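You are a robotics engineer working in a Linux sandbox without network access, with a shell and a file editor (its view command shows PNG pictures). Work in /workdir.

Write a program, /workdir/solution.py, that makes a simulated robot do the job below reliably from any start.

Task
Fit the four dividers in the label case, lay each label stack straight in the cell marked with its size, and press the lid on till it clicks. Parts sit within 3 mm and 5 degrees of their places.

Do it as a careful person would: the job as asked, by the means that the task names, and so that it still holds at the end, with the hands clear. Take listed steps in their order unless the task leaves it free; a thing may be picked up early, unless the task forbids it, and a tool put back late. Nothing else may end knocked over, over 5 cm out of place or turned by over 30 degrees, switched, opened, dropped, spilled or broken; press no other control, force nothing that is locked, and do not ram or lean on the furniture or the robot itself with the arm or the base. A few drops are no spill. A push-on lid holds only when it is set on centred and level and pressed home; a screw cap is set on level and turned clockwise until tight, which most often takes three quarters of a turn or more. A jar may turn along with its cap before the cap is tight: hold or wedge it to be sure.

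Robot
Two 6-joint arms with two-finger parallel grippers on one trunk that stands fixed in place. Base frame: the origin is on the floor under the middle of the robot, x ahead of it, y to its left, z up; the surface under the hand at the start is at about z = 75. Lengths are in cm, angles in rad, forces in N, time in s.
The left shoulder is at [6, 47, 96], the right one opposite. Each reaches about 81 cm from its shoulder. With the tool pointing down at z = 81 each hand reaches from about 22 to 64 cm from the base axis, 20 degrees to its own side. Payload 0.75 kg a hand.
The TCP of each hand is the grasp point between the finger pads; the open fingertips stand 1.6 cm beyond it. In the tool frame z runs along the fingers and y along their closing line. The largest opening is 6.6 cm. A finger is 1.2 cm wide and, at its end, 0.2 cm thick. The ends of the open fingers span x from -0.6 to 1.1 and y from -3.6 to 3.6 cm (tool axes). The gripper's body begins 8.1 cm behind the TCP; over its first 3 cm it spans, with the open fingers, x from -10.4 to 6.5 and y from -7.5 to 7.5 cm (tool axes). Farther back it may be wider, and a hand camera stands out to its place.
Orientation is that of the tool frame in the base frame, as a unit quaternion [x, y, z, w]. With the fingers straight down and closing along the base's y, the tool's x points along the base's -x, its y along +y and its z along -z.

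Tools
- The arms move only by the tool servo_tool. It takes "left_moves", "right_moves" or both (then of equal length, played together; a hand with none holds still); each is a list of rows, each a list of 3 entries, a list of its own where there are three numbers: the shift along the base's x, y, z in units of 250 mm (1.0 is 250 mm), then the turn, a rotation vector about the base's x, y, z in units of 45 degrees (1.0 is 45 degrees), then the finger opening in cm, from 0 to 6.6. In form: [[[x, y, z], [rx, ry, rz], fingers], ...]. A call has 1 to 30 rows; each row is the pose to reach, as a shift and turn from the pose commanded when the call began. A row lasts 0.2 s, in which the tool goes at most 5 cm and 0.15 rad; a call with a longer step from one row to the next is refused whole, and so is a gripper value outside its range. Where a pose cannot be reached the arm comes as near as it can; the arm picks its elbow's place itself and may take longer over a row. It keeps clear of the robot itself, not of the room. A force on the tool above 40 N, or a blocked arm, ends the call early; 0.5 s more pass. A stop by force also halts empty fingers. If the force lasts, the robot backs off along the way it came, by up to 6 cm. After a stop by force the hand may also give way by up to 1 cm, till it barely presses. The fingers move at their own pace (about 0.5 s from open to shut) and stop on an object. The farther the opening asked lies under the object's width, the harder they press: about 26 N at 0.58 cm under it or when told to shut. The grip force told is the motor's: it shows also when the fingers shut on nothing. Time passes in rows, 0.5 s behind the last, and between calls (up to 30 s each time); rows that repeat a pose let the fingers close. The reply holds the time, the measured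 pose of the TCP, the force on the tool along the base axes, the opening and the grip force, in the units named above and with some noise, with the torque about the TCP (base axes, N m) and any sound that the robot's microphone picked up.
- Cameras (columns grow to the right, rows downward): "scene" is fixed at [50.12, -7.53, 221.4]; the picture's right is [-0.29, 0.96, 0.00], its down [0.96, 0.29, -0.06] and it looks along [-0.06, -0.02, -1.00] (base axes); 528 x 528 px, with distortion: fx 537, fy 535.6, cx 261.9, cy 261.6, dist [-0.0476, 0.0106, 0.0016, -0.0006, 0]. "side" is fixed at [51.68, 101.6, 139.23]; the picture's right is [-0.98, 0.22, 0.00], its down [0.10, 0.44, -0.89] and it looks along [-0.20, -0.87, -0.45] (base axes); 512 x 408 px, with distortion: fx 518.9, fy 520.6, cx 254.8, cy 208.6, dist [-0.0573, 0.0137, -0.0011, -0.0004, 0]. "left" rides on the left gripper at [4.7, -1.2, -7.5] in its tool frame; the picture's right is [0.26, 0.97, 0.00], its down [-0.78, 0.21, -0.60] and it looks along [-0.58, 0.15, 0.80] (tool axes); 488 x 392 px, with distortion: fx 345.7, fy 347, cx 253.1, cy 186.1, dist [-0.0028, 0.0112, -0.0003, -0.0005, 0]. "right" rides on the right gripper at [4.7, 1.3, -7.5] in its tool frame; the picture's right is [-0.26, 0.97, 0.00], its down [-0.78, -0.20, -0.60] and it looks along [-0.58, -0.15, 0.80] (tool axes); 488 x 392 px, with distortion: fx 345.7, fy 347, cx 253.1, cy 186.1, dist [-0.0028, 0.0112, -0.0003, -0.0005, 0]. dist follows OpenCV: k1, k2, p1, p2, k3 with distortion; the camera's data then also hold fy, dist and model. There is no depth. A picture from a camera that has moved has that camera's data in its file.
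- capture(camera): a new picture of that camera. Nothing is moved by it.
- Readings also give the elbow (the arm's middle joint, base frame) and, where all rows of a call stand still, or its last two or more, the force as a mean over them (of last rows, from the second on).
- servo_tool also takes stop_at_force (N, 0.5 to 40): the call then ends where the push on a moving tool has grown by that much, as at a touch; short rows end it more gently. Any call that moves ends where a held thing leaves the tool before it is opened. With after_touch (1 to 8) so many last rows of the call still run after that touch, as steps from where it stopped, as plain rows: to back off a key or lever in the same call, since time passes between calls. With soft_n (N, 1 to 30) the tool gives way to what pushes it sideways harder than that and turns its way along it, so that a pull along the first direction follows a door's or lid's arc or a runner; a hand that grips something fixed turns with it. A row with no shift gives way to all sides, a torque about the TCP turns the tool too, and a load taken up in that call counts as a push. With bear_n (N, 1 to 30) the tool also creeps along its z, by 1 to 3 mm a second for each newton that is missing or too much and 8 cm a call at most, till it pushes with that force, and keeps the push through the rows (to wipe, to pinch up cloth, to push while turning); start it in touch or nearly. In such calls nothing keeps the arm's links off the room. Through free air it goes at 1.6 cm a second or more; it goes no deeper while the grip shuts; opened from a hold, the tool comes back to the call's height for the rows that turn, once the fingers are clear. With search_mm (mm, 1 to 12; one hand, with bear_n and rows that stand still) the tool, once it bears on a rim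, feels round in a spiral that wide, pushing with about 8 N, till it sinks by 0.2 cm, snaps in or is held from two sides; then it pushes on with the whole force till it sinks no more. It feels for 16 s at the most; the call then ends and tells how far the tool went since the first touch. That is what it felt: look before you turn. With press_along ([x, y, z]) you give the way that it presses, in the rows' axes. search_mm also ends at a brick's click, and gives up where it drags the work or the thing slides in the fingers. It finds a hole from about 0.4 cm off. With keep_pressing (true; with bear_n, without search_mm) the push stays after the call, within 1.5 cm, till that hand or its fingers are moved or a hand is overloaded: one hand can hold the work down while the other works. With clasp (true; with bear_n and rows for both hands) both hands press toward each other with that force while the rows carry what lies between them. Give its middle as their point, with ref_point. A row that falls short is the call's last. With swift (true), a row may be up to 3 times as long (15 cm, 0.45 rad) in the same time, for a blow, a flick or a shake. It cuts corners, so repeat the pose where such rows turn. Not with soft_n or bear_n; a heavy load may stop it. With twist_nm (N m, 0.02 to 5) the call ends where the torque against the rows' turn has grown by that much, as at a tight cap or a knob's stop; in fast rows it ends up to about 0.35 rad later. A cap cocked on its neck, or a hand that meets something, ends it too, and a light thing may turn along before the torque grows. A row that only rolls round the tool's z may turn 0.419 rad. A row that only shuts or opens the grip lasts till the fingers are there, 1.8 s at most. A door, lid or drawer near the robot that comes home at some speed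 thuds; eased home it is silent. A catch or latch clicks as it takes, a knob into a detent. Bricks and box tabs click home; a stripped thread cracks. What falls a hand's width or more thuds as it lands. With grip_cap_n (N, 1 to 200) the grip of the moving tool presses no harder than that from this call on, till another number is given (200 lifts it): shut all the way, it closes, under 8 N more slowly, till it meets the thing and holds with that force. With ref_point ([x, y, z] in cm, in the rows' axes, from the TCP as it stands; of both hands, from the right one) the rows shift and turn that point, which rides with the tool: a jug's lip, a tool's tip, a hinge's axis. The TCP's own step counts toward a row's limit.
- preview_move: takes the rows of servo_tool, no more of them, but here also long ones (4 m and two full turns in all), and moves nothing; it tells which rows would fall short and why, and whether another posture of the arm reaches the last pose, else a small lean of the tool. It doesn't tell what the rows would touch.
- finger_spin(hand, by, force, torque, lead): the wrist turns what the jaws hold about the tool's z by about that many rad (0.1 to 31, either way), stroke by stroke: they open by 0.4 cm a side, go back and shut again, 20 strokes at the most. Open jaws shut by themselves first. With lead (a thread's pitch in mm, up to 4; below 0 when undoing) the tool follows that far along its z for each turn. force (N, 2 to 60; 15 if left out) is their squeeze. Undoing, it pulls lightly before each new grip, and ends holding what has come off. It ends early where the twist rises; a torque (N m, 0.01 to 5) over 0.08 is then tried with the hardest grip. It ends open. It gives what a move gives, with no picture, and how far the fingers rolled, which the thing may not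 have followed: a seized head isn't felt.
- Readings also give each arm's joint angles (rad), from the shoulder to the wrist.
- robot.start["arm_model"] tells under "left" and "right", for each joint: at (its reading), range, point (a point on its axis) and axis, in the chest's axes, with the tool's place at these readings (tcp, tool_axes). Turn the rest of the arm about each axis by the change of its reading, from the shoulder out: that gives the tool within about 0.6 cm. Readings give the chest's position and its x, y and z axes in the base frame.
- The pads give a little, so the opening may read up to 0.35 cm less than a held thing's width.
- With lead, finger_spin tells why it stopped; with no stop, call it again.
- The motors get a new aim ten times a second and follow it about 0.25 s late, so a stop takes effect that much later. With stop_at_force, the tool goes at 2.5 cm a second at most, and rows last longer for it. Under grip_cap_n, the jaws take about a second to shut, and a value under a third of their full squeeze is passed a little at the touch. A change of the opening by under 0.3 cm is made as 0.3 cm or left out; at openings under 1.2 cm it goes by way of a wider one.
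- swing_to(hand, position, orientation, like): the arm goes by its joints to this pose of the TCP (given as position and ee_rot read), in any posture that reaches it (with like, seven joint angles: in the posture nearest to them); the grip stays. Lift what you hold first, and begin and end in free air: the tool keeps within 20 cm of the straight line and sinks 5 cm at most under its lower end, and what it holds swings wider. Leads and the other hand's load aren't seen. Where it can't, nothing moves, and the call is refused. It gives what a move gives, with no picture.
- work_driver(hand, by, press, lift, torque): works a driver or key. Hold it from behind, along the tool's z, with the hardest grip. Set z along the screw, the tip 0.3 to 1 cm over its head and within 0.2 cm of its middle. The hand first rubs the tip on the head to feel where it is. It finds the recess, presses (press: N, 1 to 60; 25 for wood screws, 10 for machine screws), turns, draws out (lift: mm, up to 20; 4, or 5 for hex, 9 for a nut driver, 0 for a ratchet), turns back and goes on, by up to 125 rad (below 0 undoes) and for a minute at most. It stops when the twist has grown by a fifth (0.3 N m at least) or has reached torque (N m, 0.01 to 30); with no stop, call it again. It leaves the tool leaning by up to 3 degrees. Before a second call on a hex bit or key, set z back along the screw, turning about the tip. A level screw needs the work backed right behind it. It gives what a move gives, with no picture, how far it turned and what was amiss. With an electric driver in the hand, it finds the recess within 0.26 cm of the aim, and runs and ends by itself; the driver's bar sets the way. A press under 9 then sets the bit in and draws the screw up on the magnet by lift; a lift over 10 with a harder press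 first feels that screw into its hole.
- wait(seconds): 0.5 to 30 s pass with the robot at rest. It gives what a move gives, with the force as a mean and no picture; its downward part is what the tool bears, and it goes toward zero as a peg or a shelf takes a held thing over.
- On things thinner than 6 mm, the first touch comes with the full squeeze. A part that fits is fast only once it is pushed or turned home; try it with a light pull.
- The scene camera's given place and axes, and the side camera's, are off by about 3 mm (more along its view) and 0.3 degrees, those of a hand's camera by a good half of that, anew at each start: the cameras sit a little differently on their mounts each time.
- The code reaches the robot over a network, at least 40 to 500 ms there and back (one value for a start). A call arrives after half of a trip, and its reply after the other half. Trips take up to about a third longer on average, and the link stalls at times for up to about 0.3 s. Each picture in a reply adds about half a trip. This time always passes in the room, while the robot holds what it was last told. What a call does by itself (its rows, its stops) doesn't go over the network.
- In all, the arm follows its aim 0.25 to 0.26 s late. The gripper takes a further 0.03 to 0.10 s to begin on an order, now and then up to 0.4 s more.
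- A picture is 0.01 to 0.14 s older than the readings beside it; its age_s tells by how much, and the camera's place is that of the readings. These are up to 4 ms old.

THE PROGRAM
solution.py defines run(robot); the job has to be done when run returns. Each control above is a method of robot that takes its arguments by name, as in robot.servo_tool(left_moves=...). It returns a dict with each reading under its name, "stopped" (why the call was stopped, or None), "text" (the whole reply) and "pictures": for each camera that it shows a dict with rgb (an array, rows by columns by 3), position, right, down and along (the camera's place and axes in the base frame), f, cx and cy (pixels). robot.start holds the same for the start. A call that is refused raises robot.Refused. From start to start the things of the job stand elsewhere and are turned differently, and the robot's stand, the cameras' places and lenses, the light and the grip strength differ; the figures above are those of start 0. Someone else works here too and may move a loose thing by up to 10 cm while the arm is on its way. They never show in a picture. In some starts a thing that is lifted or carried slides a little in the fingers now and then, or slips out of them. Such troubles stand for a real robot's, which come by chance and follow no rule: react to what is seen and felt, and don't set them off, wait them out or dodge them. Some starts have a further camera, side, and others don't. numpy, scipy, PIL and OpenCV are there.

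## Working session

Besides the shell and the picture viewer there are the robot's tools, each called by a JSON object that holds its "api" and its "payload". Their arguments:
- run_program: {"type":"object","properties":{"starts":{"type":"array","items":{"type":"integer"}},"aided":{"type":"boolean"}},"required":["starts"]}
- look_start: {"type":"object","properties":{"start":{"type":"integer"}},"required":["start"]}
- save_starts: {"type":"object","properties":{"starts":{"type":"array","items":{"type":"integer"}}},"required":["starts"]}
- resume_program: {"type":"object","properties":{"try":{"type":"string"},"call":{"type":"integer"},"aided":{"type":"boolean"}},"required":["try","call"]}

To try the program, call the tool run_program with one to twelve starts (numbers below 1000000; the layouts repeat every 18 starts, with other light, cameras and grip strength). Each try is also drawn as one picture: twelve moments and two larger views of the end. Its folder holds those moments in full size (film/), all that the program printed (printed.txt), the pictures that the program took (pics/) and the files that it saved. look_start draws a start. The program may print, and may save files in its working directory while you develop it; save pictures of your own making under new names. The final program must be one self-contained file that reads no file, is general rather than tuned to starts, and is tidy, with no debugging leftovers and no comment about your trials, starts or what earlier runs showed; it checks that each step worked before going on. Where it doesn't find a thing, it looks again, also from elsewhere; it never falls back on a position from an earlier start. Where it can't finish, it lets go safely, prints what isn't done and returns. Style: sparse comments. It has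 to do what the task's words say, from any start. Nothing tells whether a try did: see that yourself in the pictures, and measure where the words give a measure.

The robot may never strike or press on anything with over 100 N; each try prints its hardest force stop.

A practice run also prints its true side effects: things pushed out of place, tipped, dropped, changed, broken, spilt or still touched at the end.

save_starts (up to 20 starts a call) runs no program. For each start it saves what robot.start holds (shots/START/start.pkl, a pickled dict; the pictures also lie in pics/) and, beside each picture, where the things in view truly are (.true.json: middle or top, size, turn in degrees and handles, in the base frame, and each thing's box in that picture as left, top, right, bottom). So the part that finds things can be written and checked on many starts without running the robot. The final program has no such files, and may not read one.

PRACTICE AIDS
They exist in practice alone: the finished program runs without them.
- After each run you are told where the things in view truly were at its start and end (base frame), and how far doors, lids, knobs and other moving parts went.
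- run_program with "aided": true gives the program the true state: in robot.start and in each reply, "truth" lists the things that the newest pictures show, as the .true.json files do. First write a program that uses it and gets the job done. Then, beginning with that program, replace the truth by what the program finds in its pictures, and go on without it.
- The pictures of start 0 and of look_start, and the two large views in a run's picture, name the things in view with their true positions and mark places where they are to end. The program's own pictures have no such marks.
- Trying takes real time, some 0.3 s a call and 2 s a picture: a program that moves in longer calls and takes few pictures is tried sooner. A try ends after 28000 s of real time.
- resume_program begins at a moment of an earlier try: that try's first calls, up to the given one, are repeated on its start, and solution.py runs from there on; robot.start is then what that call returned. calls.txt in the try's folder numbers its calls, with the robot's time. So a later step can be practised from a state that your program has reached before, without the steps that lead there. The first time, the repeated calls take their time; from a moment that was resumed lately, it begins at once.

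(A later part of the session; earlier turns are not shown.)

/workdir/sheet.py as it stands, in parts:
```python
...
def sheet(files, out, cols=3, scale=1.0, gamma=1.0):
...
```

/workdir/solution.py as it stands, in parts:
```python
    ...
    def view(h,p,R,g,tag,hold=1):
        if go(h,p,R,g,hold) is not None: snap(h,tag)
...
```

```bash
cd /workdir; ls runs; grep real runs/00[4-9]*/printed.txt; cut -c1-170 runs/004*/printed.txt
```

```text
002_start1
003_start1
004_start10
004_start13
004_start2
004_start6
runs/004_start10/printed.txt:real 1798407073.7814717 1798407338.271956
runs/004_start13/printed.txt:real 1798407074.3695097 1798407355.8769593
runs/004_start2/printed.txt:real 1798407074.2021248 1798407329.7950466
runs/004_start6/printed.txt:real 1798407072.4989815 1798407323.7075915
right [ 40.4 -18.1  90. ] err [-0.18  0.08  0.56] [ 0.23 -0.46  0.  ] [0.2, 0.0, 2.0] None 1.5 2.91
right [ 42.4 -18.1  84. ] err [-0.24 -0.11  0.43] [ 0.23 -0.34 -0.11] [-0.4, 0.2, 2.3] None 3.7 3.76
right [ 42.4 -18.1  84. ] err [-0.22 -0.34 -0.75] [-0.96  0.89  0.18] [4.2, 4.0, -1.8] None 6.0 4.34
right [ 42.4 -18.1  84. ] err [-0.27 -0.15  0.19] [-0.88 -0.63  0.08] [-3.7, -2.6, 0.3] None 9.0 5.76
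right [ 43.4 -16.1  84. ] err [-0.35 -0.07 -0.53] [-1.93  0.89  0.04] [4.1, 3.1, -1.1] None 11.8 5.09
right [ 45.4 -15.1  82. ] err [-0.07  0.07  0.41] [-1.28 -0.13 -0.13] [1.0, 0.6, 1.3] None 14.4 4.68
right [ 45.4 -15.1  82. ] err [-0.19  0.02  0.27] [-1.13  0.12 -0.39] [0.9, 1.0, 2.0] None 16.8 4.16
right [ 45.4 -15.1  82. ] err [-0.21  0.01  0.23] [-1.21  0.15 -0.21] [-2.3, -0.7, 0.4] None 19.4 4.2
right [ 45.4 -15.1  82. ] err [-0.25  0.01  0.14] [-1.21  0.3  -0.16] [-3.3, -1.1, 0.3] None 21.8 3.56
right [ 45.4 -15.1  82. ] err [-0.25  0.02  0.13] [-1.21  0.1  -0.05] [0.7, -0.9, 0.8] None 24.1 3.99
right [ 40.4 -21.1  82. ] err [-0.34  0.02 -0.51] [-1.8   1.    0.06] [3.5, 1.8, -2.3] None 26.6 4.36
right [ 40.4 -11.1  82. ] err [-0.28 -0.19  0.07] [-1.56  0.51 -0.26] [-2.9, -2.9, 1.0] None 28.9 4.05
right [ 49.4 -21.1  82. ] err [-0.19 -0.12  0.12] [-1.21  0.35 -0.83] [-4.4, -0.8, 1.7] None 31.3 4.9
right [ 45.4 -16.1  82. ] err [-0.37 -0.18 -1.04] [-1.87  1.28 -0.02] [5.1, 2.6, -3.4] None 33.4 3.85
right [ 45.5 -16.1  82. ] err [-0.47 -0.19 -1.02] [-1.87  1.33 -0.18] [3.4, 1.1, -2.5] None 34.9 2.48
right [ 45.6 -16.1  82. ] err [-0.56 -0.2  -0.98] [-1.87  1.33 -0.18] [2.1, 2.0, -3.6] None 36.6 2.48
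right [ 45.7 -16.1  82. ] err [-0.65 -0.2  -0.94] [-1.72  1.33 -0.18] [-0.1, 0.4, -2.9] None 38.2 2.45
right [ 45.6 -16.1  82. ] err [-0.51 -0.18 -0.9 ] [-1.8   1.25 -0.2 ] [2.1, 0.3, -1.5] None 39.8 2.39
right [ 45.5 -16.1  82. ] err [-0.4  -0.18 -0.87] [-1.8   1.3  -0.35] [2.4, 1.1, -3.2] None 41.3 2.59
right [ 45.4 -16.1  82. ] err [-0.32 -0.19 -0.83] [-1.8   1.3  -0.35] [4.5, 2.1, -3.0] None 42.9 2.66
right [ 45.3 -16.1  82. ] err [-0.27 -0.25 -0.89] [-1.9   1.4  -0.41] [5.4, 2.0, -2.3] None 44.5 2.4
right [ 45.4 -16.1  82. ] err [-0.38 -0.25 -0.87] [-1.9   1.4  -0.41] [3.1, 1.6, -3.1] None 46.2 2.25
right [ 45.4 -16.   82. ] err [-0.37 -0.34 -0.84] [-1.72  1.27 -0.53] [1.5, 0.2, -2.2] None 47.8 2.35
right [ 45.4 -15.9  82. ] err [-0.39 -0.39 -0.8 ] [-1.72  1.27 -0.53] [0.6, 0.1, -1.5] None 49.4 2.33
right [ 45.4 -15.8  82. ] err [-0.46 -0.33 -0.76] [-1.72  1.43 -0.48] [-0.4, 0.3, -1.9] None 50.9 2.05
right [ 45.4 -15.9  82. ] err [-0.44 -0.21 -0.72] [-1.72  1.27 -0.53] [2.2, 0.7, -1.5] None 52.5 2.78
right [ 45.4 -16.   82. ] err [-0.44 -0.14 -0.7 ] [-1.8   1.15 -0.4 ] [3.3, 1.3, -2.3] None 54.0 2.39
right [ 45.4 -16.1  82. ] err [-0.44 -0.04 -0.68] [-1.8   1.15 -0.4 ] [3.2, 1.8, -2.7] None 55.6 2.39
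right [ 45.4 -16.2  82. ] err [-0.33 -0.05 -0.67] [-1.8   0.99 -0.45] [3.6, 1.9, -2.0] None 57.2 2.73
right [ 45.4 -16.1  82. ] err [-0.34 -0.16 -0.66] [-1.8   0.94 -0.3 ] [3.5, 1.7, -2.4] None 58.8 2.83
right [ 45.4 -16.1  82.1] err [-0.34 -0.16 -0.74] [-1.69  1.05 -0.35] [3.2, 0.6, -1.4] None 60.4 2.65
right [ 45.4 -16.1  82.2] err [-0.35 -0.17 -0.82] [-1.64  0.99 -0.45] [2.7, 1.7, -3.2] None 62.0 2.91
right [ 45.4 -16.1  82.3] err [-0.36 -0.16 -0.91] [-1.8   1.15 -0.4 ] [3.3, 2.0, -3.3] None 63.6 3.29
right [ 45.4 -16.1  82.2] err [-0.37 -0.16 -0.78] [-1.8   1.15 -0.4 ] [2.9, 0.8, -2.5] None 65.2 2.8
right [ 45.4 -16.1  82.1] err [-0.36 -0.18 -0.65] [-1.8   0.99 -0.45] [3.3, -0.1, -2.0] None 66.7 2.52
right [ 45.4 -16.1  82. ] err [-0.36 -0.17 -0.52] [-1.72  1.07 -0.43] [1.4, 0.7, -0.3] None 68.3 2.48
right [ 45.4 -16.1  81.9] err [-0.37 -0.15 -0.36] [-1.64  0.94 -0.3 ] [1.7, 1.2, -0.6] None 70.0 2.62
right [ 45.4 -16.1  82. ] err [-0.37 -0.15 -0.46] [-1.56  0.87 -0.32] [2.1, 1.5, -1.4] None 71.7 2.65
right [ 42.4 -20.1  90. ] err [-0.33 -0.25 -0.95] [-2.03  1.22 -0.  ] [0.5, -0.2, -2.2] None 74.2 4.38
right [ 42.4 -20.1  90. ] err [-0.3  -0.1  -0.74] [-0.25  1.51 -0.08] [-0.1, 0.4, -2.3] None 78.7 8.93
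right [ 43.4 -20.1  84. ] err [-0.17 -0.01  0.33] [0.32 1.3  0.  ] [-2.3, -0.5, 1.5] None 81.0 4.19
right [ 47.4 -16.1  84. ] err [-0.2  -0.4  -0.96] [-1.87  2.57 -0.98] [4.9, 4.9, -2.2] None 84.9 6.87
right [ 35 -35  95] err [0.19 0.19 0.08] [0.57 1.7  0.16] [3.7, 3.0, -1.2] None 88.9 7.0
left [35 15 95] err [-0.11  0.   -0.36] [ 2.13  0.31 -0.1 ] [4.1, -3.5, -0.7] None 92.4 7.24
skip left [ 40.4 -12.1  84. ]
skip left [ 40.4 -12.1  84. ]
skip left [ 40.4 -12.1  84. ]
left [41.73  9.97 90.  ] err [-0.37  0.48 -0.18] [1.54 0.27 0.59] [-4.5, 2.9, 1.3] None 94.1 3.22
left [41.73  9.97 81.5 ] err [-0.05  0.19  0.44] [ 0.97 -0.39  0.38] [0.8, 0.2, 1.4] None 96.3 3.24
left [35.73  1.97 81.5 ] err [-0.58  0.46 -0.11] [1.72 0.1  0.05] [-2.8, 4.4, 1.1] None 98.5 3.85
left [35.73 17.97 81.5 ] err [-0.2   0.05 -0.36] [1.72 0.4  0.47] [4.1, -2.4, -3.2] None 100.9 4.06
left [47.73 17.97 81.5 ] err [-0.61  0.3   0.08] [1.21 0.04 0.41] [-5.3, 1.8, 0.7] None 103.1 3.72
left [46.73  2.97 81.5 ] err [-0.53  0.33 -0.22] [1.54 0.02 0.33] [-5.8, 3.6, 0.6] None 105.5 4.37
left [41.73  9.97 90.  ] err [-0.23  0.   -0.82] [1.72 0.61 0.57] [5.1, -3.3, -2.0] None 107.9 4.33
real 1798407073.7814717 1798407338.271956
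right [32.9 -8.8 90. ] err [-0.01 -0.16  0.38] [ 0.34 -0.34  0.23] [1.3, 1.2, 2.2] None 1.7 3.49
right [34.9 -8.8 84. ] err [-0.14 -0.07  0.59] [ 0.57 -0.46  0.11] [0.5, 0.4, 0.9] None 3.7 3.51
right [34.9 -8.8 84. ] err [-0.18 -0.32 -0.68] [-0.6   0.55  0.13] [2.5, 6.0, -1.5] None 5.9 4.32
right [34.9 -8.8 84. ] err [-0.36 -0.32  0.23] [-0.46 -0.8   0.23] [-2.4, -4.4, 0.7] None 8.8 5.57
right [35.9 -6.8 84. ] err [-0.3  -0.23 -0.73] [-2.42  0.34  0.53] [3.4, 4.5, -1.7] None 11.5 5.03
right [37.9 -5.8 82. ] err [-0.15  0.07  0.49] [-1.13 -0.59 -0.27] [0.7, 1.0, 1.9] None 14.0 4.37
right [37.9 -5.8 82. ] err [-0.12 -0.02  0.4 ] [-1.31 -0.47 -0.66] [2.0, 0.6, 1.6] None 16.3 4.11
right [37.9 -5.8 82. ] err [-0.17 -0.06  0.38] [-1.31 -0.16 -0.56] [-2.7, -1.4, 1.8] None 18.6 4.09
right [37.9 -5.8 82. ] err [-0.13 -0.09  0.35] [-1.38 -0.39 -0.63] [0.1, 0.2, 1.6] None 21.0 3.44
right [37.9 -5.8 82. ] err [-0.2  -0.1   0.31] [-1.46 -0.16 -0.56] [-2.3, -1.4, 1.6] None 23.4 3.5
right [ 32.9 -11.8  82. ] err [-0.67  0.02 -0.36] [-2.21  0.53 -0.34] [3.9, 2.9, -3.0] None 25.3 3.32
right [32.9 -1.8 82. ] err [-0.16 -0.39  0.13] [-1.8  -0.34 -0.53] [-3.5, -3.9, 1.4] None 27.5 3.81
right [ 41.9 -11.8  82. ] err [-0.49 -0.39 -0.23] [-1.87  0.39 -0.98] [-2.4, -1.4, -0.4] None 29.8 4.77
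right [37.9 -6.8 82. ] err [-0.63 -0.16 -0.22] [-1.82  0.05 -0.15] [-1.9, -0.8, -0.6] None 31.7 3.48
right [38.  -6.8 82. ] err [-0.56 -0.07 -0.05] [-1.64 -0.08 -0.28] [-3.2, -2.8, 0.9] None 33.2 2.44
right [38.1 -6.8 82. ] err [-0.49 -0.15 -0.02] [-1.8  -0.24 -0.33] [-3.6, -2.1, 0.3] None 34.7 2.38
right [38.2 -6.8 82. ] err [-0.5  -0.08  0.06] [-1.72 -0.31 -0.35] [-3.2, -2.7, 0.5] None 36.2 2.76
right [38.1 -6.8 82. ] err [-0.26 -0.13  0.1 ] [-1.64 -0.24 -0.33] [-1.2, -1.6, 0.4] None 37.7 2.44
right [38.  -6.8 82. ] err [-0.16 -0.13  0.09] [-1.64 -0.24 -0.33] [1.5, 1.2, -0.3] None 39.3 2.21
right [37.9 -6.8 82. ] err [-0.22 -0.25 -0.08] [-1.8  -0.03 -0.44] [2.9, 3.0, -0.1] None 40.8 2.35
right [37.8 -6.8 82. ] err [-0.15 -0.28 -0.11] [-1.97 -0.01 -0.51] [1.6, 0.3, -0.5] None 42.4 2.37
right [37.9 -6.8 82. ] err [-0.24 -0.26 -0.1 ] [-1.8   0.02 -0.59] [1.1, 1.3, 0.1] None 44.0 2.33
right [37.9 -6.7 82. ] err [-0.25 -0.36 -0.1 ] [-1.8   0.02 -0.59] [0.0, -1.2, 0.5] None 45.6 1.84
right [37.9 -6.6 82. ] err [-0.26 -0.43 -0.09] [-1.8   0.02 -0.59] [-0.8, -1.2, 0.3] None 47.1 2.71
right [37.9 -6.5 82. ] err [-0.35 -0.45 -0.07] [-1.87  0.09 -0.57] [-1.5, -1.4, 0.6] None 48.6 2.31
right [37.9 -6.6 82. ] err [-0.33 -0.32 -0.05] [-1.8   0.02 -0.59] [-1.4, -1.5, 0.8] None 50.1 2.11
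right [37.9 -6.7 82. ] err [-0.32 -0.21 -0.04] [-1.8  -0.03 -0.44] [-0.3, 0.3, 0.2] None 51.6 2.38
right [37.9 -6.8 82. ] err [-0.3  -0.07 -0.02] [-1.62 -0.06 -0.36] [1.2, 1.1, 0.6] None 53.2 2.21
right [37.9 -6.9 82. ] err [-0.31  0.01 -0.04] [-1.62 -0.06 -0.36] [1.1, 0.7, -0.6] None 54.7 2.42
right [37.9 -6.8 82. ] err [-0.32 -0.1  -0.05] [-1.62 -0.06 -0.36] [2.0, 0.5, -0.3] None 56.3 2.85
right [37.9 -6.8 82.1] err [-0.32 -0.11 -0.15] [-1.62 -0.06 -0.36] [-0.5, -0.3, 0.0] None 58.0 3.15
right [37.9 -6.8 82.2] err [-0.33 -0.18 -0.26] [-1.87  0.04 -0.41] [0.2, 0.5, -0.7] None 59.7 2.61
right [37.9 -6.8 82.3] err [-0.34 -0.19 -0.35] [-1.87  0.04 -0.41] [1.3, 0.8, -2.5] None 61.2 2.8
right [37.9 -6.8 82.2] err [-0.34 -0.2  -0.24] [-1.87  0.04 -0.41] [0.7, 0.9, -1.1] None 62.8 2.78
right [37.9 -6.8 82.1] err [-0.34 -0.19 -0.12] [-1.9   0.02 -0.33] [2.2, 0.9, 0.2] None 64.5 2.91
right [37.9 -6.8 82. ] err [-0.34 -0.18 -0.01] [-1.8   0.12 -0.39] [0.4, 0.4, 0.7] None 66.2 2.77
right [37.9 -6.8 81.9] err [-0.35 -0.17  0.08] [-1.72 -0.   -0.26] [0.6, 0.4, 0.5] None 68.0 2.97
right [37.9 -6.8 82. ] err [-0.35 -0.18 -0.03] [-1.72  0.04 -0.41] [0.0, -0.5, 0.0] None 69.6 2.11
right [ 34.9 -10.8  90. ] err [-0.44 -0.6  -1.  ] [-2.51  0.41 -0.  ] [0.4, 0.6, -3.0] None 72.1 4.28
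right [ 34.9 -10.8  90. ] err [-0.36 -0.26 -0.61] [-0.59  1.12  0.03] [1.5, 1.7, -2.2] None 76.5 8.46
right [ 35.9 -10.8  84. ] err [-0.19 -0.06  0.56] [0.16 1.3  0.16] [-1.5, -0.4, 1.7] None 78.8 5.18
right [39.9 -6.8 84. ] err [-0.02 -0.35 -0.35] [-1.98  1.76 -1.01] [2.1, 3.3, -1.3] None 82.8 7.14
right [ 35 -35  95] err [0.06 0.19 0.17] [0.   1.94 0.65] [4.7, 1.6, 0.6] None 86.7 7.27
left [35 15 95] err [0.1  0.09 0.35] [ 1.38 -0.39  0.12] [1.5, -1.3, 1.8] None 90.1 6.7
left [32.9 -2.8 84. ] err [-0.44  0.44 -0.49] [1.82 0.36 0.06] [-2.6, 3.0, 1.1] None 92.9 5.76
left [32.9 -2.8 84. ] err [-0.32  0.34 -0.39] [1.72 0.1  0.05] [-3.1, 5.0, 0.9] None 95.2 3.71
left [32.9 -2.8 84. ] err [-0.3   0.31 -0.38] [1.72 0.1  0.05] [-1.9, 2.4, 1.5] None 97.7 3.93
left [37.1  19.97 90.  ] err [-0.05 -0.07 -0.42] [1.54 0.74 0.45] [4.0, -2.1, -3.1] None 100.4 4.63
left [37.1  19.97 81.5 ] err [ 0.05 -0.18  0.37] [ 1.13 -0.13  0.13] [0.4, -0.6, 2.2] None 102.5 3.72
left [31.1  11.97 81.5 ] err [-0.4   0.1  -0.23] [ 1.87  0.41 -0.04] [3.1, -2.0, -2.0] None 104.7 3.68
left [31.1  27.97 81.5 ] err [-0.1  -0.18  0.2 ] [1.28 0.48 0.44] [3.0, -1.8, -2.5] None 107.0 4.12
left [43.1  27.97 81.5 ] err [-0.51  0.43  0.25] [1.13 0.28 0.34] [-4.3, 1.1, 1.7] None 109.2 3.58
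left [42.1  12.97 81.5 ] err [-0.84  0.27 -0.04] [ 1.46  0.67 -0.04] [-3.0, 2.6, 1.6] None 111.6 3.67
left [37.1  19.97 90.  ] err [ 0.11  0.06 -0.32] [1.46 0.56 0.16] [3.8, -2.5, -2.1] None 113.9 4.02
real 1798407074.3695097 1798407355.8769593
right [ 31.3 -13.4  90. ] err [-0.07 -0.14  0.45] [ 0.46 -0.23  0.11] [0.8, 0.5, 1.9] None 1.9 3.98
right [ 33.3 -13.4  84. ] err [-0.15 -0.09  0.45] [ 0.46 -0.11  0.11] [0.0, 0.7, 1.7] None 3.5 3.17
right [ 33.3 -13.4  84. ] err [-0.19 -0.42 -0.52] [-0.74  0.42  0.22] [2.2, 3.9, -1.3] None 5.3 4.36
right [ 33.3 -13.4  84. ] err [-0.37 -0.43  0.06] [-0.26 -0.64  0.33] [-2.6, -4.5, 0.8] None 8.0 5.32
right [ 34.3 -11.4  84. ] err [-0.39 -0.32 -0.67] [-2.01  0.29  0.28] [2.4, 3.0, -2.6] None 10.4 4.51
right [ 36.3 -10.4  82. ] err [-0.2   0.01  0.46] [-1.03 -0.29 -0.43] [1.2, 1.0, 1.6] None 12.7 4.49
right [ 36.3 -10.4  82. ] err [-0.2  -0.02  0.42] [-0.95 -0.42 -0.3 ] [1.1, 1.4, 1.1] None 14.7 3.47
right [ 36.3 -10.4  82. ] err [-0.16 -0.07  0.36] [-1.03 -0.49 -0.33] [-1.5, 0.2, 1.0] None 16.8 3.42
right [ 36.3 -10.4  82. ] err [-0.21 -0.12  0.31] [-0.95 -0.21 -0.41] [-0.4, -0.5, 0.9] None 18.6 3.04
right [ 36.3 -10.4  82. ] err [-0.22 -0.16  0.26] [-1.05 -0.31 -0.35] [-0.1, -0.7, 1.9] None 20.6 3.41
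right [ 31.3 -16.4  82. ] err [-0.41 -0.24 -0.23] [-1.46  0.41 -0.21] [3.5, 3.4, -2.8] None 22.3 3.14
right [31.3 -6.4 82. ] err [-0.42 -0.5   0.05] [-1.38  0.02 -0.33] [-1.9, -2.9, 1.7] None 24.1 3.43
right [ 40.3 -16.4  82. ] err [-0.46 -0.26  0.15] [-1.21  0.04 -0.92] [-3.0, -2.1, 1.8] None 26.1 3.95
right [ 36.3 -11.4  82. ] err [-0.31 -0.21 -0.04] [-1.38 -0.08 -0.02] [1.5, 1.7, 0.0] None 27.8 3.28
right [ 36.4 -11.4  82. ] err [-0.41 -0.22 -0.05] [-1.38  0.02 -0.33] [-0.7, 0.0, 0.0] None 29.1 2.45
right [ 36.5 -11.4  82. ] err [-0.49 -0.24 -0.05] [-1.38 -0.03 -0.18] [-1.6, 0.8, -0.8] None 30.3 2.03
right [ 36.6 -11.4  82. ] err [-0.58 -0.24 -0.04] [-1.38 -0.03 -0.18] [-0.9, 0.6, -0.6] None 31.5 2.14
right [ 36.5 -11.4  82. ] err [-0.47 -0.24 -0.04] [-1.38 -0.03 -0.18] [-0.7, -2.1, -0.5] None 32.8 2.14
right [ 36.4 -11.4  82. ] err [-0.36 -0.23 -0.03] [-1.38  0.02 -0.33] [0.1, -0.1, 1.1] None 34.0 2.34
right [ 36.3 -11.4  82. ] err [-0.25 -0.21  0.  ] [-1.31 -0.01 -0.51] [1.8, 1.4, -0.3] None 35.3 2.15
right [ 36.2 -11.4  82. ] err [-0.16 -0.22 -0.01] [-1.31 -0.01 -0.51] [1.6, 0.8, -0.1] None 36.5 2.06
right [ 36.3 -11.4  82. ] err [-0.27 -0.23 -0.03] [-1.31 -0.01 -0.51] [1.6, 1.1, 0.2] None 37.8 1.94
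right [ 36.3 -11.3  82. ] err [-0.28 -0.34 -0.04] [-1.31  0.15 -0.46] [0.8, 0.6, 0.1] None 39.0 2.11
right [ 36.3 -11.2  82. ] err [-0.28 -0.42 -0.05] [-1.38  0.07 -0.49] [-0.7, -0.6, 0.3] None 40.2 1.65
right [ 36.3 -11.1  82. ] err [-0.33 -0.47 -0.05] [-1.46  0.15 -0.46] [-1.0, -1.5, 0.3] None 41.5 2.03
right [ 36.3 -11.2  82. ] err [-0.34 -0.38 -0.05] [-1.38  0.07 -0.49] [-0.1, -1.0, 0.7] None 42.7 2.13
right [ 36.3 -11.3  82. ] err [-0.33 -0.27 -0.04] [-1.38  0.07 -0.49] [0.3, 0.6, 0.3] None 44.0 2.1
right [ 36.3 -11.4  82. ] err [-0.32 -0.18 -0.04] [-1.38  0.02 -0.33] [0.3, -0.5, -0.6] None 45.2 2.82
right [ 36.3 -11.5  82. ] err [-0.28 -0.13 -0.05] [-1.46 -0.06 -0.36] [2.0, 1.3, -0.5] None 46.5 1.87
right [ 36.3 -11.4  82. ] err [-0.29 -0.24 -0.06] [-1.46 -0.06 -0.36] [1.6, 0.5, -0.3] None 47.7 1.98
right [ 36.3 -11.4  82.1] err [-0.3  -0.25 -0.16] [-1.46 -0.06 -0.36] [1.0, 1.7, -0.2] None 49.0 1.99
right [ 36.3 -11.4  82.2] err [-0.3  -0.27 -0.27] [-1.54  0.02 -0.33] [0.1, 0.6, -0.3] None 50.2 2.05
right [ 36.3 -11.4  82.3] err [-0.3  -0.3  -0.38] [-1.56  0.09 -0.57] [0.5, 0.8, -1.3] None 51.5 2.26
right [ 36.3 -11.4  82.2] err [-0.3  -0.3  -0.28] [-1.56  0.09 -0.57] [1.0, 0.2, -2.1] None 52.7 1.99
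right [ 36.3 -11.4  82.1] err [-0.3  -0.28 -0.16] [-1.54  0.07 -0.49] [1.3, 0.6, -0.7] None 53.9 2.19
right [ 36.3 -11.4  82. ] err [-0.3  -0.26 -0.04] [-1.38  0.07 -0.49] [0.8, 0.5, -0.5] None 55.2 2.25
right [ 36.3 -11.4  81.9] err [-0.28 -0.23  0.08] [-1.31 -0.06 -0.36] [1.0, -0.1, 0.5] None 56.4 2.97
right [ 36.3 -11.4  82. ] err [-0.28 -0.22 -0.02] [-1.21 -0.11 -0.46] [0.7, 0.0, 0.7] None 57.7 2.49
right [ 33.3 -15.4  90. ] err [-0.36 -0.57 -0.83] [-2.03  0.73 -0.  ] [1.0, 0.0, -2.6] None 59.9 4.31
right [ 33.3 -15.4  90. ] err [-0.37 -0.35 -0.45] [-0.31  1.36 -0.33] [0.3, -1.4, -2.0] None 64.2 9.55
right [ 34.3 -15.4  84. ] err [-0.12 -0.02  0.49] [ 0.16  1.3  -0.08] [0.8, 1.0, 1.7] None 66.4 5.33
right [ 38.3 -11.4  84. ] err [-0.14 -0.35 -0.13] [-1.87  1.4  -1.45] [1.8, 2.2, -0.7] None 70.0 6.97
right [ 35 -35  95] err [0.05 0.02 0.1 ] [0.16 1.78 0.16] [3.0, 2.1, -1.1] None 73.7 6.59
left [35 15 95] err [ 0.12  0.14 -0.51] [2.13 0.56 0.16] [3.7, -2.1, -0.1] None 77.0 6.44
left [31.3 -7.4 84. ] err [-0.4   0.52 -0.09] [2.15 0.07 0.23] [-2.3, 5.5, 0.9] None 79.7 6.08
left [31.3 -7.4 84. ] err [-0.42  0.46 -0.06] [1.87 0.1  0.05] [-1.7, 2.9, 0.7] None 81.8 3.47
left [31.3 -7.4 84. ] err [-0.36  0.49 -0.15] [2.13 0.15 0.46] [-1.9, 3.8, 1.8] None 84.0 3.98
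left [35.27 13.7  90.  ] err [-0.07  0.19 -0.38] [1.9  0.74 0.45] [3.2, -2.9, -1.7] None 86.4 4.34
left [35.27 13.7  81.5 ] err [0.01 0.1  0.53] [ 1.13 -0.34  0.53] [1.2, -0.5, 2.5] None 88.3 3.3
left [29.27  5.7  81.5 ] err [-0.44  0.45  0.06] [1.54 0.17 0.28] [-2.5, 3.1, 1.0] None 90.1 3.1
left [29.27 21.7  81.5 ] err [-0.18  0.08  0.09] [1.64 0.33 0.49] [2.9, -2.7, -4.1] None 92.2 3.86
left [41.27 21.7  81.5 ] err [-0.39  0.1   0.18] [1.31 0.1  0.31] [-3.4, 1.1, 1.8] None 94.0 3.53
left [40.27  6.7  81.5 ] err [-0.51  0.25  0.03] [1.62 0.41 0.21] [-3.6, 3.4, 1.8] None 96.1 3.56
left [35.27 13.7  90.  ] err [ 0.01 -0.07 -0.6 ] [1.64 0.43 0.29] [4.7, -3.2, -2.3] None 98.1 4.07
real 1798407074.2021248 1798407329.7950466
right [36.8 -3.1 90. ] err [-0.35 -0.25  0.52] [ 0.69 -0.34  0.  ] [1.0, 1.3, 2.5] None 1.9 3.56
right [38.8 -3.1 84. ] err [-0.28 -0.46  0.41] [ 0.57 -0.23 -0.11] [1.4, 1.5, 2.0] None 3.5 3.37
right [38.8 -3.1 84. ] err [-0.32 -0.57 -1.05] [-0.98  0.89  0.29] [3.7, 7.0, -1.7] None 5.3 3.87
right [38.8 -3.1 84. ] err [-0.31 -0.5   0.17] [-0.62 -0.61  0.44] [-4.2, -5.6, -0.5] None 8.0 5.47
right [39.8 -1.1 84. ] err [-0.41 -0.37 -1.03] [-2.58  0.22  0.19] [4.7, 5.7, -1.2] None 10.4 4.75
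right [41.8 -0.1 82. ] err [-0.33 -0.31 -0.68] [-2.39  0.4  -0.47] [4.4, 3.9, -1.5] None 12.6 4.01
right [41.8 -0.1 82. ] err [-0.4  -0.31 -0.84] [-1.87  0.15 -0.21] [4.9, 4.3, -2.0] None 14.6 3.68
right [41.8 -0.1 82. ] err [-0.38 -0.32 -0.82] [-1.9   0.17 -0.28] [4.1, 3.2, -2.1] None 16.6 3.55
right [41.8 -0.1 82. ] err [-0.37 -0.38 -0.82] [-2.13  0.4  -0.72] [0.5, 0.1, -1.5] None 18.8 3.81
right [41.8 -0.1 82. ] err [-0.38 -0.36 -0.77] [-1.95  0.33 -0.49] [2.6, 1.1, -1.3] None 21.0 3.3
right [36.8 -6.1 82. ] err [-0.32 -0.42 -0.4 ] [-1.97  0.61 -0.32] [4.4, 3.8, -3.5] None 22.6 2.5
right [36.8  3.9 82. ] err [-0.3  -0.58  0.18] [-1.46 -0.16 -0.56] [-3.1, -4.2, 1.1] None 24.4 3.41
right [45.8 -6.1 82. ] err [-0.46 -0.82 -0.8 ] [-2.31  0.94 -0.81] [-0.7, -0.2, -2.1] None 26.4 3.58
right [41.8 -1.1 82. ] err [-0.83 -0.32 -0.36] [-1.97  0.61 -0.32] [-3.1, -2.5, 0.5] None 28.1 3.09
right [41.9 -1.1 82. ] err [-0.76 -0.38 -0.34] [-1.95  0.48 -0.44] [-2.4, -2.0, -0.2] None 29.3 1.98
right [42.  -1.1 82. ] err [-0.81 -0.37 -0.28] [-1.9   0.43 -0.54] [-3.2, -3.0, 0.1] None 30.5 2.22
right [42.1 -1.1 82. ] err [-0.8  -0.35 -0.21] [-1.72  0.4  -0.47] [-2.7, -3.3, 0.2] None 31.8 2.01
right [42.  -1.1 82. ] err [-0.64 -0.36 -0.18] [-1.72  0.25 -0.52] [-1.9, -1.6, 0.8] None 33.1 2.39
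right [41.9 -1.1 82. ] err [-0.53 -0.35 -0.17] [-1.69  0.22 -0.44] [-0.4, -1.7, 1.3] None 34.3 2.02
right [41.8 -1.1 82. ] err [-0.42 -0.35 -0.17] [-1.69  0.22 -0.44] [0.8, 0.9, -0.5] None 35.5 1.99
right [41.7 -1.1 82. ] err [-0.32 -0.35 -0.18] [-1.69  0.22 -0.44] [1.6, 1.3, 0.4] None 36.7 2.13
right [41.8 -1.1 82. ] err [-0.42 -0.36 -0.19] [-1.69  0.22 -0.44] [0.7, 0.2, 0.4] None 37.9 2.06
right [41.8 -1.  82. ] err [-0.42 -0.46 -0.19] [-1.69  0.22 -0.44] [-0.9, -1.1, 0.0] None 39.1 1.97
right [41.8 -0.9 82. ] err [-0.41 -0.55 -0.18] [-1.72  0.3  -0.67] [-3.3, -2.1, 0.7] None 40.3 2.08
right [41.8 -0.8 82. ] err [-0.39 -0.64 -0.16] [-1.72  0.3  -0.67] [-2.9, -2.3, 0.7] None 41.5 1.59
right [41.8 -0.9 82. ] err [-0.39 -0.52 -0.15] [-1.62  0.2  -0.62] [-1.2, -1.4, 0.9] None 42.8 2.07
right [41.8 -1.  82. ] err [-0.39 -0.41 -0.15] [-1.62  0.2  -0.62] [0.6, 0.7, -0.2] None 44.2 1.91
right [41.8 -1.1 82. ] err [-0.39 -0.32 -0.15] [-1.64  0.12 -0.39] [2.5, 2.7, -1.1] None 45.5 2.0
right [41.8 -1.2 82. ] err [-0.4  -0.22 -0.17] [-1.62  0.1  -0.31] [1.7, 2.2, -0.3] None 46.7 2.1
right [41.8 -1.1 82. ] err [-0.41 -0.34 -0.18] [-1.62  0.1  -0.31] [2.6, 2.8, -0.6] None 47.9 1.59
right [41.8 -1.1 82.1] err [-0.42 -0.35 -0.29] [-1.72  0.04 -0.41] [0.7, -0.1, 0.0] None 49.0 2.02
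right [41.8 -1.1 82.2] err [-0.42 -0.35 -0.39] [-1.72  0.04 -0.41] [0.1, 0.4, 0.6] None 50.3 2.54
right [41.8 -1.1 82.3] err [-0.43 -0.37 -0.49] [-1.64  0.17 -0.54] [0.2, 1.4, -0.7] None 51.5 2.04
right [41.8 -1.1 82.2] err [-0.43 -0.37 -0.38] [-1.64  0.17 -0.54] [1.1, 1.6, -0.6] None 52.7 2.45
right [41.8 -1.1 82.1] err [-0.43 -0.37 -0.28] [-1.64  0.17 -0.54] [0.2, 1.6, -1.1] None 53.9 1.97
right [41.8 -1.1 82. ] err [-0.43 -0.36 -0.17] [-1.64  0.17 -0.54] [-1.1, -0.5, -0.1] None 55.1 2.15
right [41.8 -1.1 81.9] err [-0.42 -0.35 -0.06] [-1.64  0.17 -0.54] [-1.2, -0.9, 0.1] None 56.3 2.32
right [41.8 -1.1 82. ] err [-0.42 -0.34 -0.16] [-1.64  0.17 -0.54] [-1.6, -1.0, -0.3] None 57.5 2.21
right [38.8 -5.1 90. ] err [-0.46 -0.42 -0.02] [-1.62 -0.16  0.08] [-4.7, -4.9, -1.1] None 59.7 4.76
right [38.8 -5.1 90. ] err [-0.27 -0.35 -0.05] [ 0.24  1.22 -0.08] [-1.4, -1.7, -0.3] None 64.0 9.24
right [39.8 -5.1 84. ] err [-0.25 -0.21  0.26] [-0.16  1.78  0.  ] [-3.1, -3.4, 1.4] None 66.2 5.28
right [43.8 -1.1 84. ] err [-0.18 -0.51 -1.25] [-2.82  2.09 -0.99] [4.8, 7.7, -2.1] None 69.7 6.24
right [ 35 -35  95] err [ 0.16 -0.12  0.37] [0.   1.94 0.49] [4.6, 1.6, -1.0] None 73.3 6.69
left [35 15 95] err [ 0.05  0.1  -0.47] [2.15 1.2  0.05] [3.5, -2.3, -0.1] None 76.6 5.73
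left [36.8  2.9 84. ] err [-0.47  0.18 -0.16] [ 2.05  0.39 -0.12] [-2.2, 2.6, 1.7] None 79.0 5.09
left [36.8  2.9 84. ] err [-0.45  0.14 -0.14] [1.87 0.46 0.11] [-3.0, 2.5, 1.1] None 81.0 3.4
left [36.8  2.9 84. ] err [-0.44  0.03 -0.1 ] [1.8  0.54 0.09] [-2.9, 3.1, 0.3] None 83.1 3.22
left [43.64 24.2  90.  ] err [-0.29  0.21 -1.  ] [1.62 1.68 0.49] [2.3, -1.2, -2.9] None 85.5 4.31
left [43.64 24.2  81.5 ] err [0.06 0.11 0.26] [1.21 0.3  0.16] [0.5, -0.1, 1.3] None 87.3 3.27
left [37.64 16.2  81.5 ] err [-0.25  0.27 -0.44] [ 1.97  1.13 -0.19] [4.2, -1.7, -2.4] None 89.1 3.23
left [37.64 32.2  81.5 ] err [-0.14  0.29  0.02] [1.28 1.15 0.4 ] [2.9, -0.7, -3.1] None 91.3 3.54
left [49.64 32.2  81.5 ] err [-0.6   0.18  0.27] [ 1.23  0.59 -0.02] [-3.9, 0.2, 0.8] None 93.1 3.24
left [48.64 17.2  81.5 ] err [-0.62  0.01  0.19] [ 1.54  0.9  -0.11] [-4.2, 1.7, 1.9] None 95.2 4.18
left [43.64 24.2  90.  ] err [ 0.01 -0.04 -0.34] [1.54 1.31 0.1 ] [4.7, -1.4, -1.2] None 97.2 3.58
real 1798407072.4989815 1798407323.7075915
```

```bash
cd /workdir; cat > vis.py <<'EOF'
import numpy as np, cv2
from scipy.spatial.transform import Rotation as Rot

def pose(R=np.eye(3), p=(0,0,0)):
    T=np.eye(4); T[:3,:3]=R; T[:3,3]=p; return T
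def rot(axis, deg): return Rot.from_euler(axis, deg, degrees=True).as_matrix()
def inv(T): return pose(T[:3,:3].T, -T[:3,:3].T@T[:3,3])
def apply(T,P): return np.asarray(P,float)@T[:3,:3].T+T[:3,3]
def twist(x): return pose(Rot.from_rotvec(x[3:]).as_matrix(), x[:3])
def untwist(T): return np.r_[T[:3,3], Rot.from_matrix(T[:3,:3]).as_rotvec()]

class View:
    def __init__(s,p):
        s.rgb=p['rgb'].astype(np.float32); s.h,s.w=s.rgb.shape[:2]
        s.f=np.array([p['f'],p.get('fy',p['f'])]); s.c=np.array([p['cx'],p['cy']]); s.dist=np.array(p.get('dist',np.zeros(5)),float)
        s.T=pose(Rot.from_matrix(np.stack([p['right'],p['down'],p['along']],1)).as_matrix(),p['position'])
        s.mask=np.zeros((s.h,s.w),np.uint8)
        s.fine=cv2.GaussianBlur(s.rgb,(0,0),0.6)
        s.soft=np.log(cv2.GaussianBlur(s.rgb,(0,0),1.2)+20)
    def project(s,P):
        xy=P[...,:2]/np.maximum(P[...,2:],0.5)
        x,y=xy[...,0],xy[...,1]; r=np.minimum(x*x+y*y,2); k1,k2,p1,p2,k3=s.dist
        g=1+r*(k1+r*(k2+r*k3))
        return np.stack([x*g+2*p1*x*y+p2*(r+2*x*x), y*g+p1*(r+2*y*y)+2*p2*x*y],-1)*s.f+s.c
    def ray(s,uv):
        K=np.array([[s.f[0],0,s.c[0]],[0,s.f[1],s.c[1]],[0,0,1]])
        xy=cv2.undistortPoints(np.asarray(uv,float).reshape(-1,1,2),K,s.dist)[:,0]
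        return np.c_[xy,np.ones(len(xy))]
    def free(s,uv,m=3):
        u,v=np.round(uv[...,0]).astype(int),np.round(uv[...,1]).astype(int)
        ok=(u>=m)&(u<s.w-m)&(v>=m)&(v<s.h-m)
        return ok&(s.mask[np.clip(v,0,s.h-1),np.clip(u,0,s.w-1)]==0)
def sample(im,uv):
    sh=uv.shape[:-1]; m=uv.reshape(sh[0],-1,2).astype(np.float32)
    return cv2.remap(im,m,None,cv2.INTER_LINEAR,borderMode=cv2.BORDER_REPLICATE).reshape(sh+im.shape[2:])

def blocked(eye,P,boxes):
    hit=np.zeros(len(P),bool)
    for T,half in boxes:
        Ti=inv(T); e=apply(Ti,eye); d=apply(Ti,P)-e; d[np.abs(d)<1e-9]=1e-9
        a,b=(-half-e)/d,(half-e)/d
        t0,t1=np.minimum(a,b).max(1),np.maximum(a,b).min(1)
        hit|=(t0<t1)&(t1>0)&((1-t0)*np.linalg.norm(d,axis=1)>0.08)
    return hit
def box(c,size): return pose(p=c),np.array(size)/2

class Edges:
    def __init__(s,lines,step):
        rows=[]
        for k,(a,b,out,inner,outer) in enumerate(lines):
            a,b=np.array(a,float),np.array(b,float); L=np.linalg.norm(b-a); n=max(1,int(round(L/step)))
            rows+=[np.r_[a+(b-a)*(i+.5)/n,(b-a)/L,out,inner,outer,k] for i in range(n)]
        r=np.array(rows); s.P,s.D,s.O,s.inner,s.outer,s.line=r[:,:3],r[:,3:6],r[:,6:9],r[:,9:12],r[:,12:15],r[:,15].astype(int)

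def visible(view,T,E,boxes):
    Pc=apply(T,E.P); uv=view.project(Pc)
    t=view.project(apply(T,E.P+.02*E.D))-uv; tl=np.linalg.norm(t,axis=1); t/=tl[:,None]+1e-9
    n=np.c_[-t[:,1],t[:,0]]; o=((view.project(apply(T,E.P+.02*E.O))-uv)*n).sum(1); n*=np.sign(o)[:,None]
    scale=.02*view.f[0]/np.maximum(Pc[:,2],1)
    ok=(Pc[:,2]>2)&view.free(uv)&(tl>.15*scale)&(np.abs(o)>.1*scale)
    eye=inv(T)[:3,3]; i=np.flatnonzero(ok)
    i=i[~blocked(eye,E.P[i],boxes)]
    return i,uv[i],n[i],t[i]

def find_edges(view,uv,n,t,inner,outer,reach):
    s=np.arange(-reach-1.5,reach+1.6,.5)
    pts=uv[:,None,None]+s[None,:,None,None]*n[:,None,None]+np.array([-1.5,0,1.5])[None,None,:,None]*t[:,None,None]
    prof=sample(view.fine,pts).mean(2)
    w=outer-inner; w=w/np.linalg.norm(w,axis=1)[:,None]
    y=(prof*w[:,None]).sum(2); g=y[:,2:]-y[:,:-2]; s=s[1:-1]
    g=g*view.free(pts[:,1:-1,1],1)
    peak=(g[:,1:-1]>=g[:,:-2])&(g[:,1:-1]>g[:,2:])
    k=np.argmax(peak*np.sqrt(np.maximum(g[:,1:-1],0))*np.exp(-.5*(s[1:-1]/(reach*.9))**2),1)+1
    r=np.arange(len(uv)); a,b,c=g[r,k-1],g[r,k],g[r,k+1]
    off=s[k]+.5*np.clip(.5*(a-c)/np.minimum(a-2*b+c,-1e-6),-1,1)
    return off,np.where(peak[r,k-1],np.clip((b-3)/10,0,1),0)

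def coarse(view,T,E,boxes,reach,rolls=(0,),step=2):
    i,uv,n,t=visible(view,T,E,boxes)
    if len(i)<8: return T,0
    j=np.linspace(0,len(i)-1,min(len(i),260)).astype(int); i,uv,n=i[j],uv[j],n[j]
    e=np.log(E.outer[i]+20)-np.log(E.inner[i]+20); el=np.linalg.norm(e,axis=1)[:,None]; e=(e/el).astype(np.float32)
    g=np.arange(-reach,reach+1,step); S=np.stack(np.meshgrid(g,g),-1).reshape(-1,2); c=uv.mean(0); best=(-1,)
    for roll in rolls:
        R=rot('z',roll)[:2,:2]; q=((uv-c)@R.T+c)[:,None]+S[None]
        d=sample(view.soft,q+2*n[:,None])-sample(view.soft,q-2*n[:,None])
        along=np.maximum((d*e[:,None]).sum(2),0); cos=along/(np.linalg.norm(d,axis=2)+.03)
        sc=(np.minimum(along/(.5*el),1)*cos**4*view.free(q)).mean(0)*(1-.15*(S**2).sum(1)/reach**2)
        k=sc.argmax()
        if sc[k]>best[0]: best=(sc[k],roll,S[k])
    a,b=view.ray([c,c+best[2]]); a/=np.linalg.norm(a); b/=np.linalg.norm(b)
    R=Rot.from_rotvec(np.cross(a,b))*Rot.from_rotvec(a*np.radians(best[1]))
    return pose(R.as_matrix())@T,best[0]

def refine(view,T,E,boxes,prior,sigma,reaches=(6,4,2.5,2)):
    """T, prior: object in the camera; sigma: spread of the prior in the object's frame."""
    info={}
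    for reach in reaches:
        i,uv,n,t=visible(view,T,E,boxes)
        if len(i)<8: return T,dict(n=0,share=0,rms=9)
        off,wt=find_edges(view,uv,n,t,E.inner[i],E.outer[i],reach); q=uv+off[:,None]*n; P=E.P[i]
        for it in range(4):
            u0=view.project(apply(T,P)); r=((q-u0)*n).sum(1)
            J=np.stack([((view.project(apply(T@twist(d),P))-u0)*n).sum(1)/1e-4 for d in np.eye(6)*1e-4],1)
            w=wt/(1+(r/(reach/4))**2)**2/1.0**2
            H=J.T@(J*w[:,None])+np.diag(1/sigma**2)
            T=T@twist(np.linalg.solve(H,J.T@(w*r)-untwist(inv(prior)@T)/sigma**2))
    r=((q-view.project(apply(T,P)))*n).sum(1); good=(np.abs(r)<1)&(wt>0)
    return T,dict(n=int(good.sum()),share=good.mean(),rms=np.sqrt(np.mean(r[good]**2)) if good.any() else 9,cov=np.linalg.inv(H),i=i,q=q,nrm=n,good=good,r=r,wt=wt)

def draw(view,T,E,boxes,info=None,z=2,gamma=.8):
    im=cv2.resize(((view.rgb/255)**gamma*255).astype(np.uint8)[:,:,::-1],None,fx=z,fy=z,interpolation=cv2.INTER_CUBIC).copy()
    i,uv,n,t=visible(view,T,E,boxes)
    good=dict(zip(info['i'],info['good'])) if info and 'i' in info else {}
    for k,u in zip(i,uv): cv2.circle(im,tuple(np.round(((u+.5)*z-.5)*8).astype(int)),8,(0,255,0) if good.get(k) else (0,0,255),-1,cv2.LINE_AA,3)
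    return im

COL={'S':(235,205,45),'M':(50,140,65),'L':(45,90,185),'XL':(205,50,48),'XXL':(230,125,40),'XXXL':(115,65,165),'4XL':(235,160,190),'5XL':(55,160,165),'6XL':(230,230,230)}
CELL={'S':(1,1),'M':(1,0),'L':(1,-1),'XL':(0,1),'XXL':(0,0),'XXXL':(0,-1),'4XL':(-1,1),'5XL':(-1,0),'6XL':(-1,-1)}
FLOOR=(185,190,190); RIM=(215,220,222); DARK=(50,50,52); GREY=(110,112,112)
def rect(cx,cy,z,hx,hy,inner,outer,trim=.15,sign=1):
    L=[]
    for s in (-1,1):
        L.append(((cx+s*hx,cy-hy+trim,z),(cx+s*hx,cy+hy-trim,z),(s*sign,0,0),inner,outer))
        L.append(((cx-hx+trim,cy+s*hy,z),(cx+hx-trim,cy+s*hy,z),(0,s*sign,0),inner,outer))
    return L
def case_model(q):
    px,py,lx,ly,zf,w,ox,oy,H=q
    L=[]
    for k,(i,j) in CELL.items(): L+=rect(i*px,j*py,zf,lx/2,ly/2,GREY if k in('6XL','4XL') else COL[k],FLOOR)
    L+=rect(0,0,H,ox,oy,RIM,DARK)+rect(0,0,H,ox-w,oy-w,RIM,GREY,sign=-1)
    return L
WALLS=[box((s*7.65,0,1.5),(.3,18.6,3)) for s in(-1,1)]+[box((0,s*9.15,1.5),(15.6,.3,3)) for s in(-1,1)]
RIBS=[box((a*7.3,b*3.05,1.4),(.4,.9,1.9)) for a in(-1,1) for b in(-1,1)]+[box((a*2.55,b*8.8,1.4),(.9,.4,1.9)) for a in(-1,1) for b in(-1,1)]
EOF
cat > t1.py <<'EOF'
from vis import *
import pickle, sheet
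q0=np.array([5.1,6.1,3.53,4.52,.5,.3,7.8,9.3,3.])
E=Edges(case_model(q0),.35); B=WALLS+RIBS
out={}; ims=[]
for st in (2,6,10,13):
    truth,log=pickle.load(open(f'runs/004_start{st}/log.pkl','rb'))
    c=[t for t in truth if t['name']=='label case'][0]
    Tw=pose(rot('z',c['yaw']+90),c['centre'][:2]+[75])
    if st==6: Tw[:2,3]=(38.8,-1.3)
    for k,(tag,cam,p,r,cmd) in enumerate(log):
        if tag=='tray': continue
        v=View(p)
        if r[cam+'_finger_gap']<2: continue
        T0=inv(v.T)@Tw
        T,sc=coarse(v,T0,E,B,50,(-4,-2,0,2,4))
        T,info=refine(v,T,E,B,T0,np.array([2,2,2,.1,.1,.1]),(10,7,5,3,2,2))
        Tt=pose(Rot.from_quat(r[cam+'_ee_rot']).as_matrix(),r[cam+'_position'])
        true=Tw@inv(T)@inv(v.T)@Tt
        out[st,k]=(T,info,Tw)
        if st in (2,13) and (tag!='step' or k%4==0): print(st,k,cam[0],tag,'%.2f %d %.2f %.2f'%(sc,info['n'],info['share'],info['rms']),np.round(true[:3,3]-Tt[:3,3],2),np.round(Rot.from_matrix(true[:3,:3]@Tt[:3,:3].T).as_rotvec(degrees=True),2))
        if k in (0,5,39): ims.append(draw(v,T,E,B,info,1))
pickle.dump(out,open('t1.pkl','wb'))
sheet.sheet(ims,'viz/a.png',3,1)
EOF
time python3 t1.py
```

```text
2 0 r case 0.46 440 0.78 0.29 [ 0.12 -0.05  0.21] [-2.36 -2.48  1.49]
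2 1 r case 0.47 352 0.75 0.32 [ 0.08 -0.01  0.22] [-2.3  -2.07  1.93]
2 2 r case 0.47 329 0.80 0.38 [0.05 0.38 0.41] [-1.64 -2.25  2.09]
2 3 r case 0.45 300 0.76 0.37 [0.06 0.14 0.24] [-2.68 -1.83  1.8 ]
2 4 r case 0.45 305 0.74 0.37 [-0.25  0.09  0.03] [-2.18 -1.21  2.2 ]
2 5 r gap 0.36 292 0.66 0.43 [-0.9   0.3  -0.12] [-2.1 -0.8  3. ]
2 6 r gap 0.28 246 0.56 0.40 [-0.92  0.28 -0.16] [-2.   -1.    3.02]
2 7 r gap 0.25 212 0.48 0.42 [-0.91  0.29 -0.14] [-2.01 -0.92  2.92]
2 10 r case 0.32 148 0.62 0.38 [-0.89  0.32 -0.  ] [-1.79 -0.22  3.26]
2 11 r case 0.39 204 0.64 0.34 [-0.8   0.26 -0.01] [-2.02 -0.2   3.09]
2 12 r case 0.28 302 0.73 0.39 [-0.83  0.26 -0.2 ] [-2.14  0.11  2.94]
2 13 r case 0.38 276 0.64 0.44 [-0.86  0.31 -0.11] [-2.09 -0.5   3.04]
2 16 r step 0.38 278 0.64 0.46 [-0.85  0.31 -0.11] [-2.06 -0.55  3.05]
2 20 r step 0.35 276 0.64 0.45 [-0.86  0.28 -0.12] [-2.04 -0.52  3.03]
2 24 r step 0.37 276 0.64 0.45 [-0.85  0.31 -0.11] [-2.04 -0.5   3.04]
2 28 r step 0.36 276 0.64 0.47 [-0.86  0.29 -0.1 ] [-2.01 -0.53  3.02]
2 32 r step 0.38 276 0.63 0.44 [-0.82  0.28 -0.1 ] [-2.03 -0.45  3.01]
2 36 r step 0.36 271 0.63 0.43 [-0.87  0.3  -0.12] [-2.12 -0.54  3.08]
2 38 r case 0.45 472 0.79 0.36 [0.19 0.05 0.22] [-2.08 -1.91  1.9 ]
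2 39 r case 0.25 468 0.72 0.34 [0.08 0.75 0.6 ] [-1.17 -1.86  2.07]
2 40 l gap 0.36 240 0.71 0.45 [ 0.33 -0.05  0.58] [-0.76  0.77  2.74]
2 41 l gap 0.33 210 0.63 0.38 [0.36 0.19 0.42] [-2.11  1.17  2.95]
2 42 l gap 0.29 176 0.52 0.25 [0.44 0.03 0.61] [-1.31  1.51  2.82]
13 0 r case 0.42 544 0.84 0.40 [-0.68  0.14  0.26] [ 2.15  1.37 -3.89]
13 1 r case 0.40 395 0.76 0.42 [-0.62  0.07  0.23] [ 2.23  1.04 -4.13]
13 2 r case 0.32 324 0.74 0.34 [-0.57 -0.08  0.06] [ 2.3   1.85 -4.41]
13 3 r case 0.41 295 0.71 0.37 [-0.46  0.21  0.23] [ 2.51  1.11 -4.25]
13 4 r case 0.40 335 0.78 0.47 [0.02 0.25 0.44] [ 2.06  1.63 -4.53]
13 5 r gap 0.21 139 0.28 0.48 [-0.4   0.13  0.23] [ 0.1  -4.86 -4.13]
13 6 r gap 0.18 281 0.55 0.42 [ 0.51 -0.03  0.68] [ 1.53  1.83 -4.65]
13 7 r gap 0.17 282 0.55 0.47 [ 0.5  -0.09  0.69] [ 1.9   1.95 -4.96]
13 10 r case 0.31 178 0.64 0.35 [ 0.47 -0.04  0.63] [ 1.57  1.08 -5.14]
13 11 r case 0.31 236 0.66 0.36 [0.52 0.03 0.72] [ 1.14  1.96 -4.79]
13 12 r case 0.23 191 0.44 0.44 [0.34 0.1  0.82] [ 0.34  0.44 -4.42]
13 13 r case 0.20 131 0.29 0.52 [-0.29  0.13  0.19] [ 0.14 -4.62 -4.25]
13 16 r step 0.21 128 0.26 0.43 [-0.23  0.13  0.23] [ 0.29 -3.94 -4.23]
13 20 r step 0.21 189 0.38 0.48 [ 0.38 -0.14  0.57] [ 2.1   0.73 -4.45]
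13 24 r step 0.19 133 0.28 0.49 [-0.33  0.13  0.26] [ 0.23 -4.63 -4.22]
13 28 r step 0.21 125 0.26 0.46 [-0.23  0.12  0.22] [ 0.28 -4.02 -4.25]
13 32 r step 0.20 117 0.24 0.52 [-0.18 -0.05  0.3 ] [ 1.27 -3.6  -4.17]
13 36 r step 0.20 139 0.29 0.48 [-0.04 -0.16  0.31] [ 1.95 -2.41 -3.99]
13 38 r case 0.40 482 0.81 0.41 [-0.33 -0.16  0.28] [ 2.05  1.23 -4.37]
13 39 r case 0.34 451 0.73 0.45 [-0.05 -0.41  0.08] [ 2.84  1.74 -3.93]
13 40 l gap 0.35 219 0.72 0.47 [0.6  0.49 0.17] [0.35 3.06 2.72]
13 41 l gap 0.35 185 0.59 0.34 [0.69 0.55 0.19] [-0.43  3.67  2.85]
13 42 l gap 0.33 173 0.55 0.36 [0.72 0.57 0.18] [-0.47  3.82  2.8 ]
real	1m0.142s
user	0m57.781s
sys	0m5.428s
```

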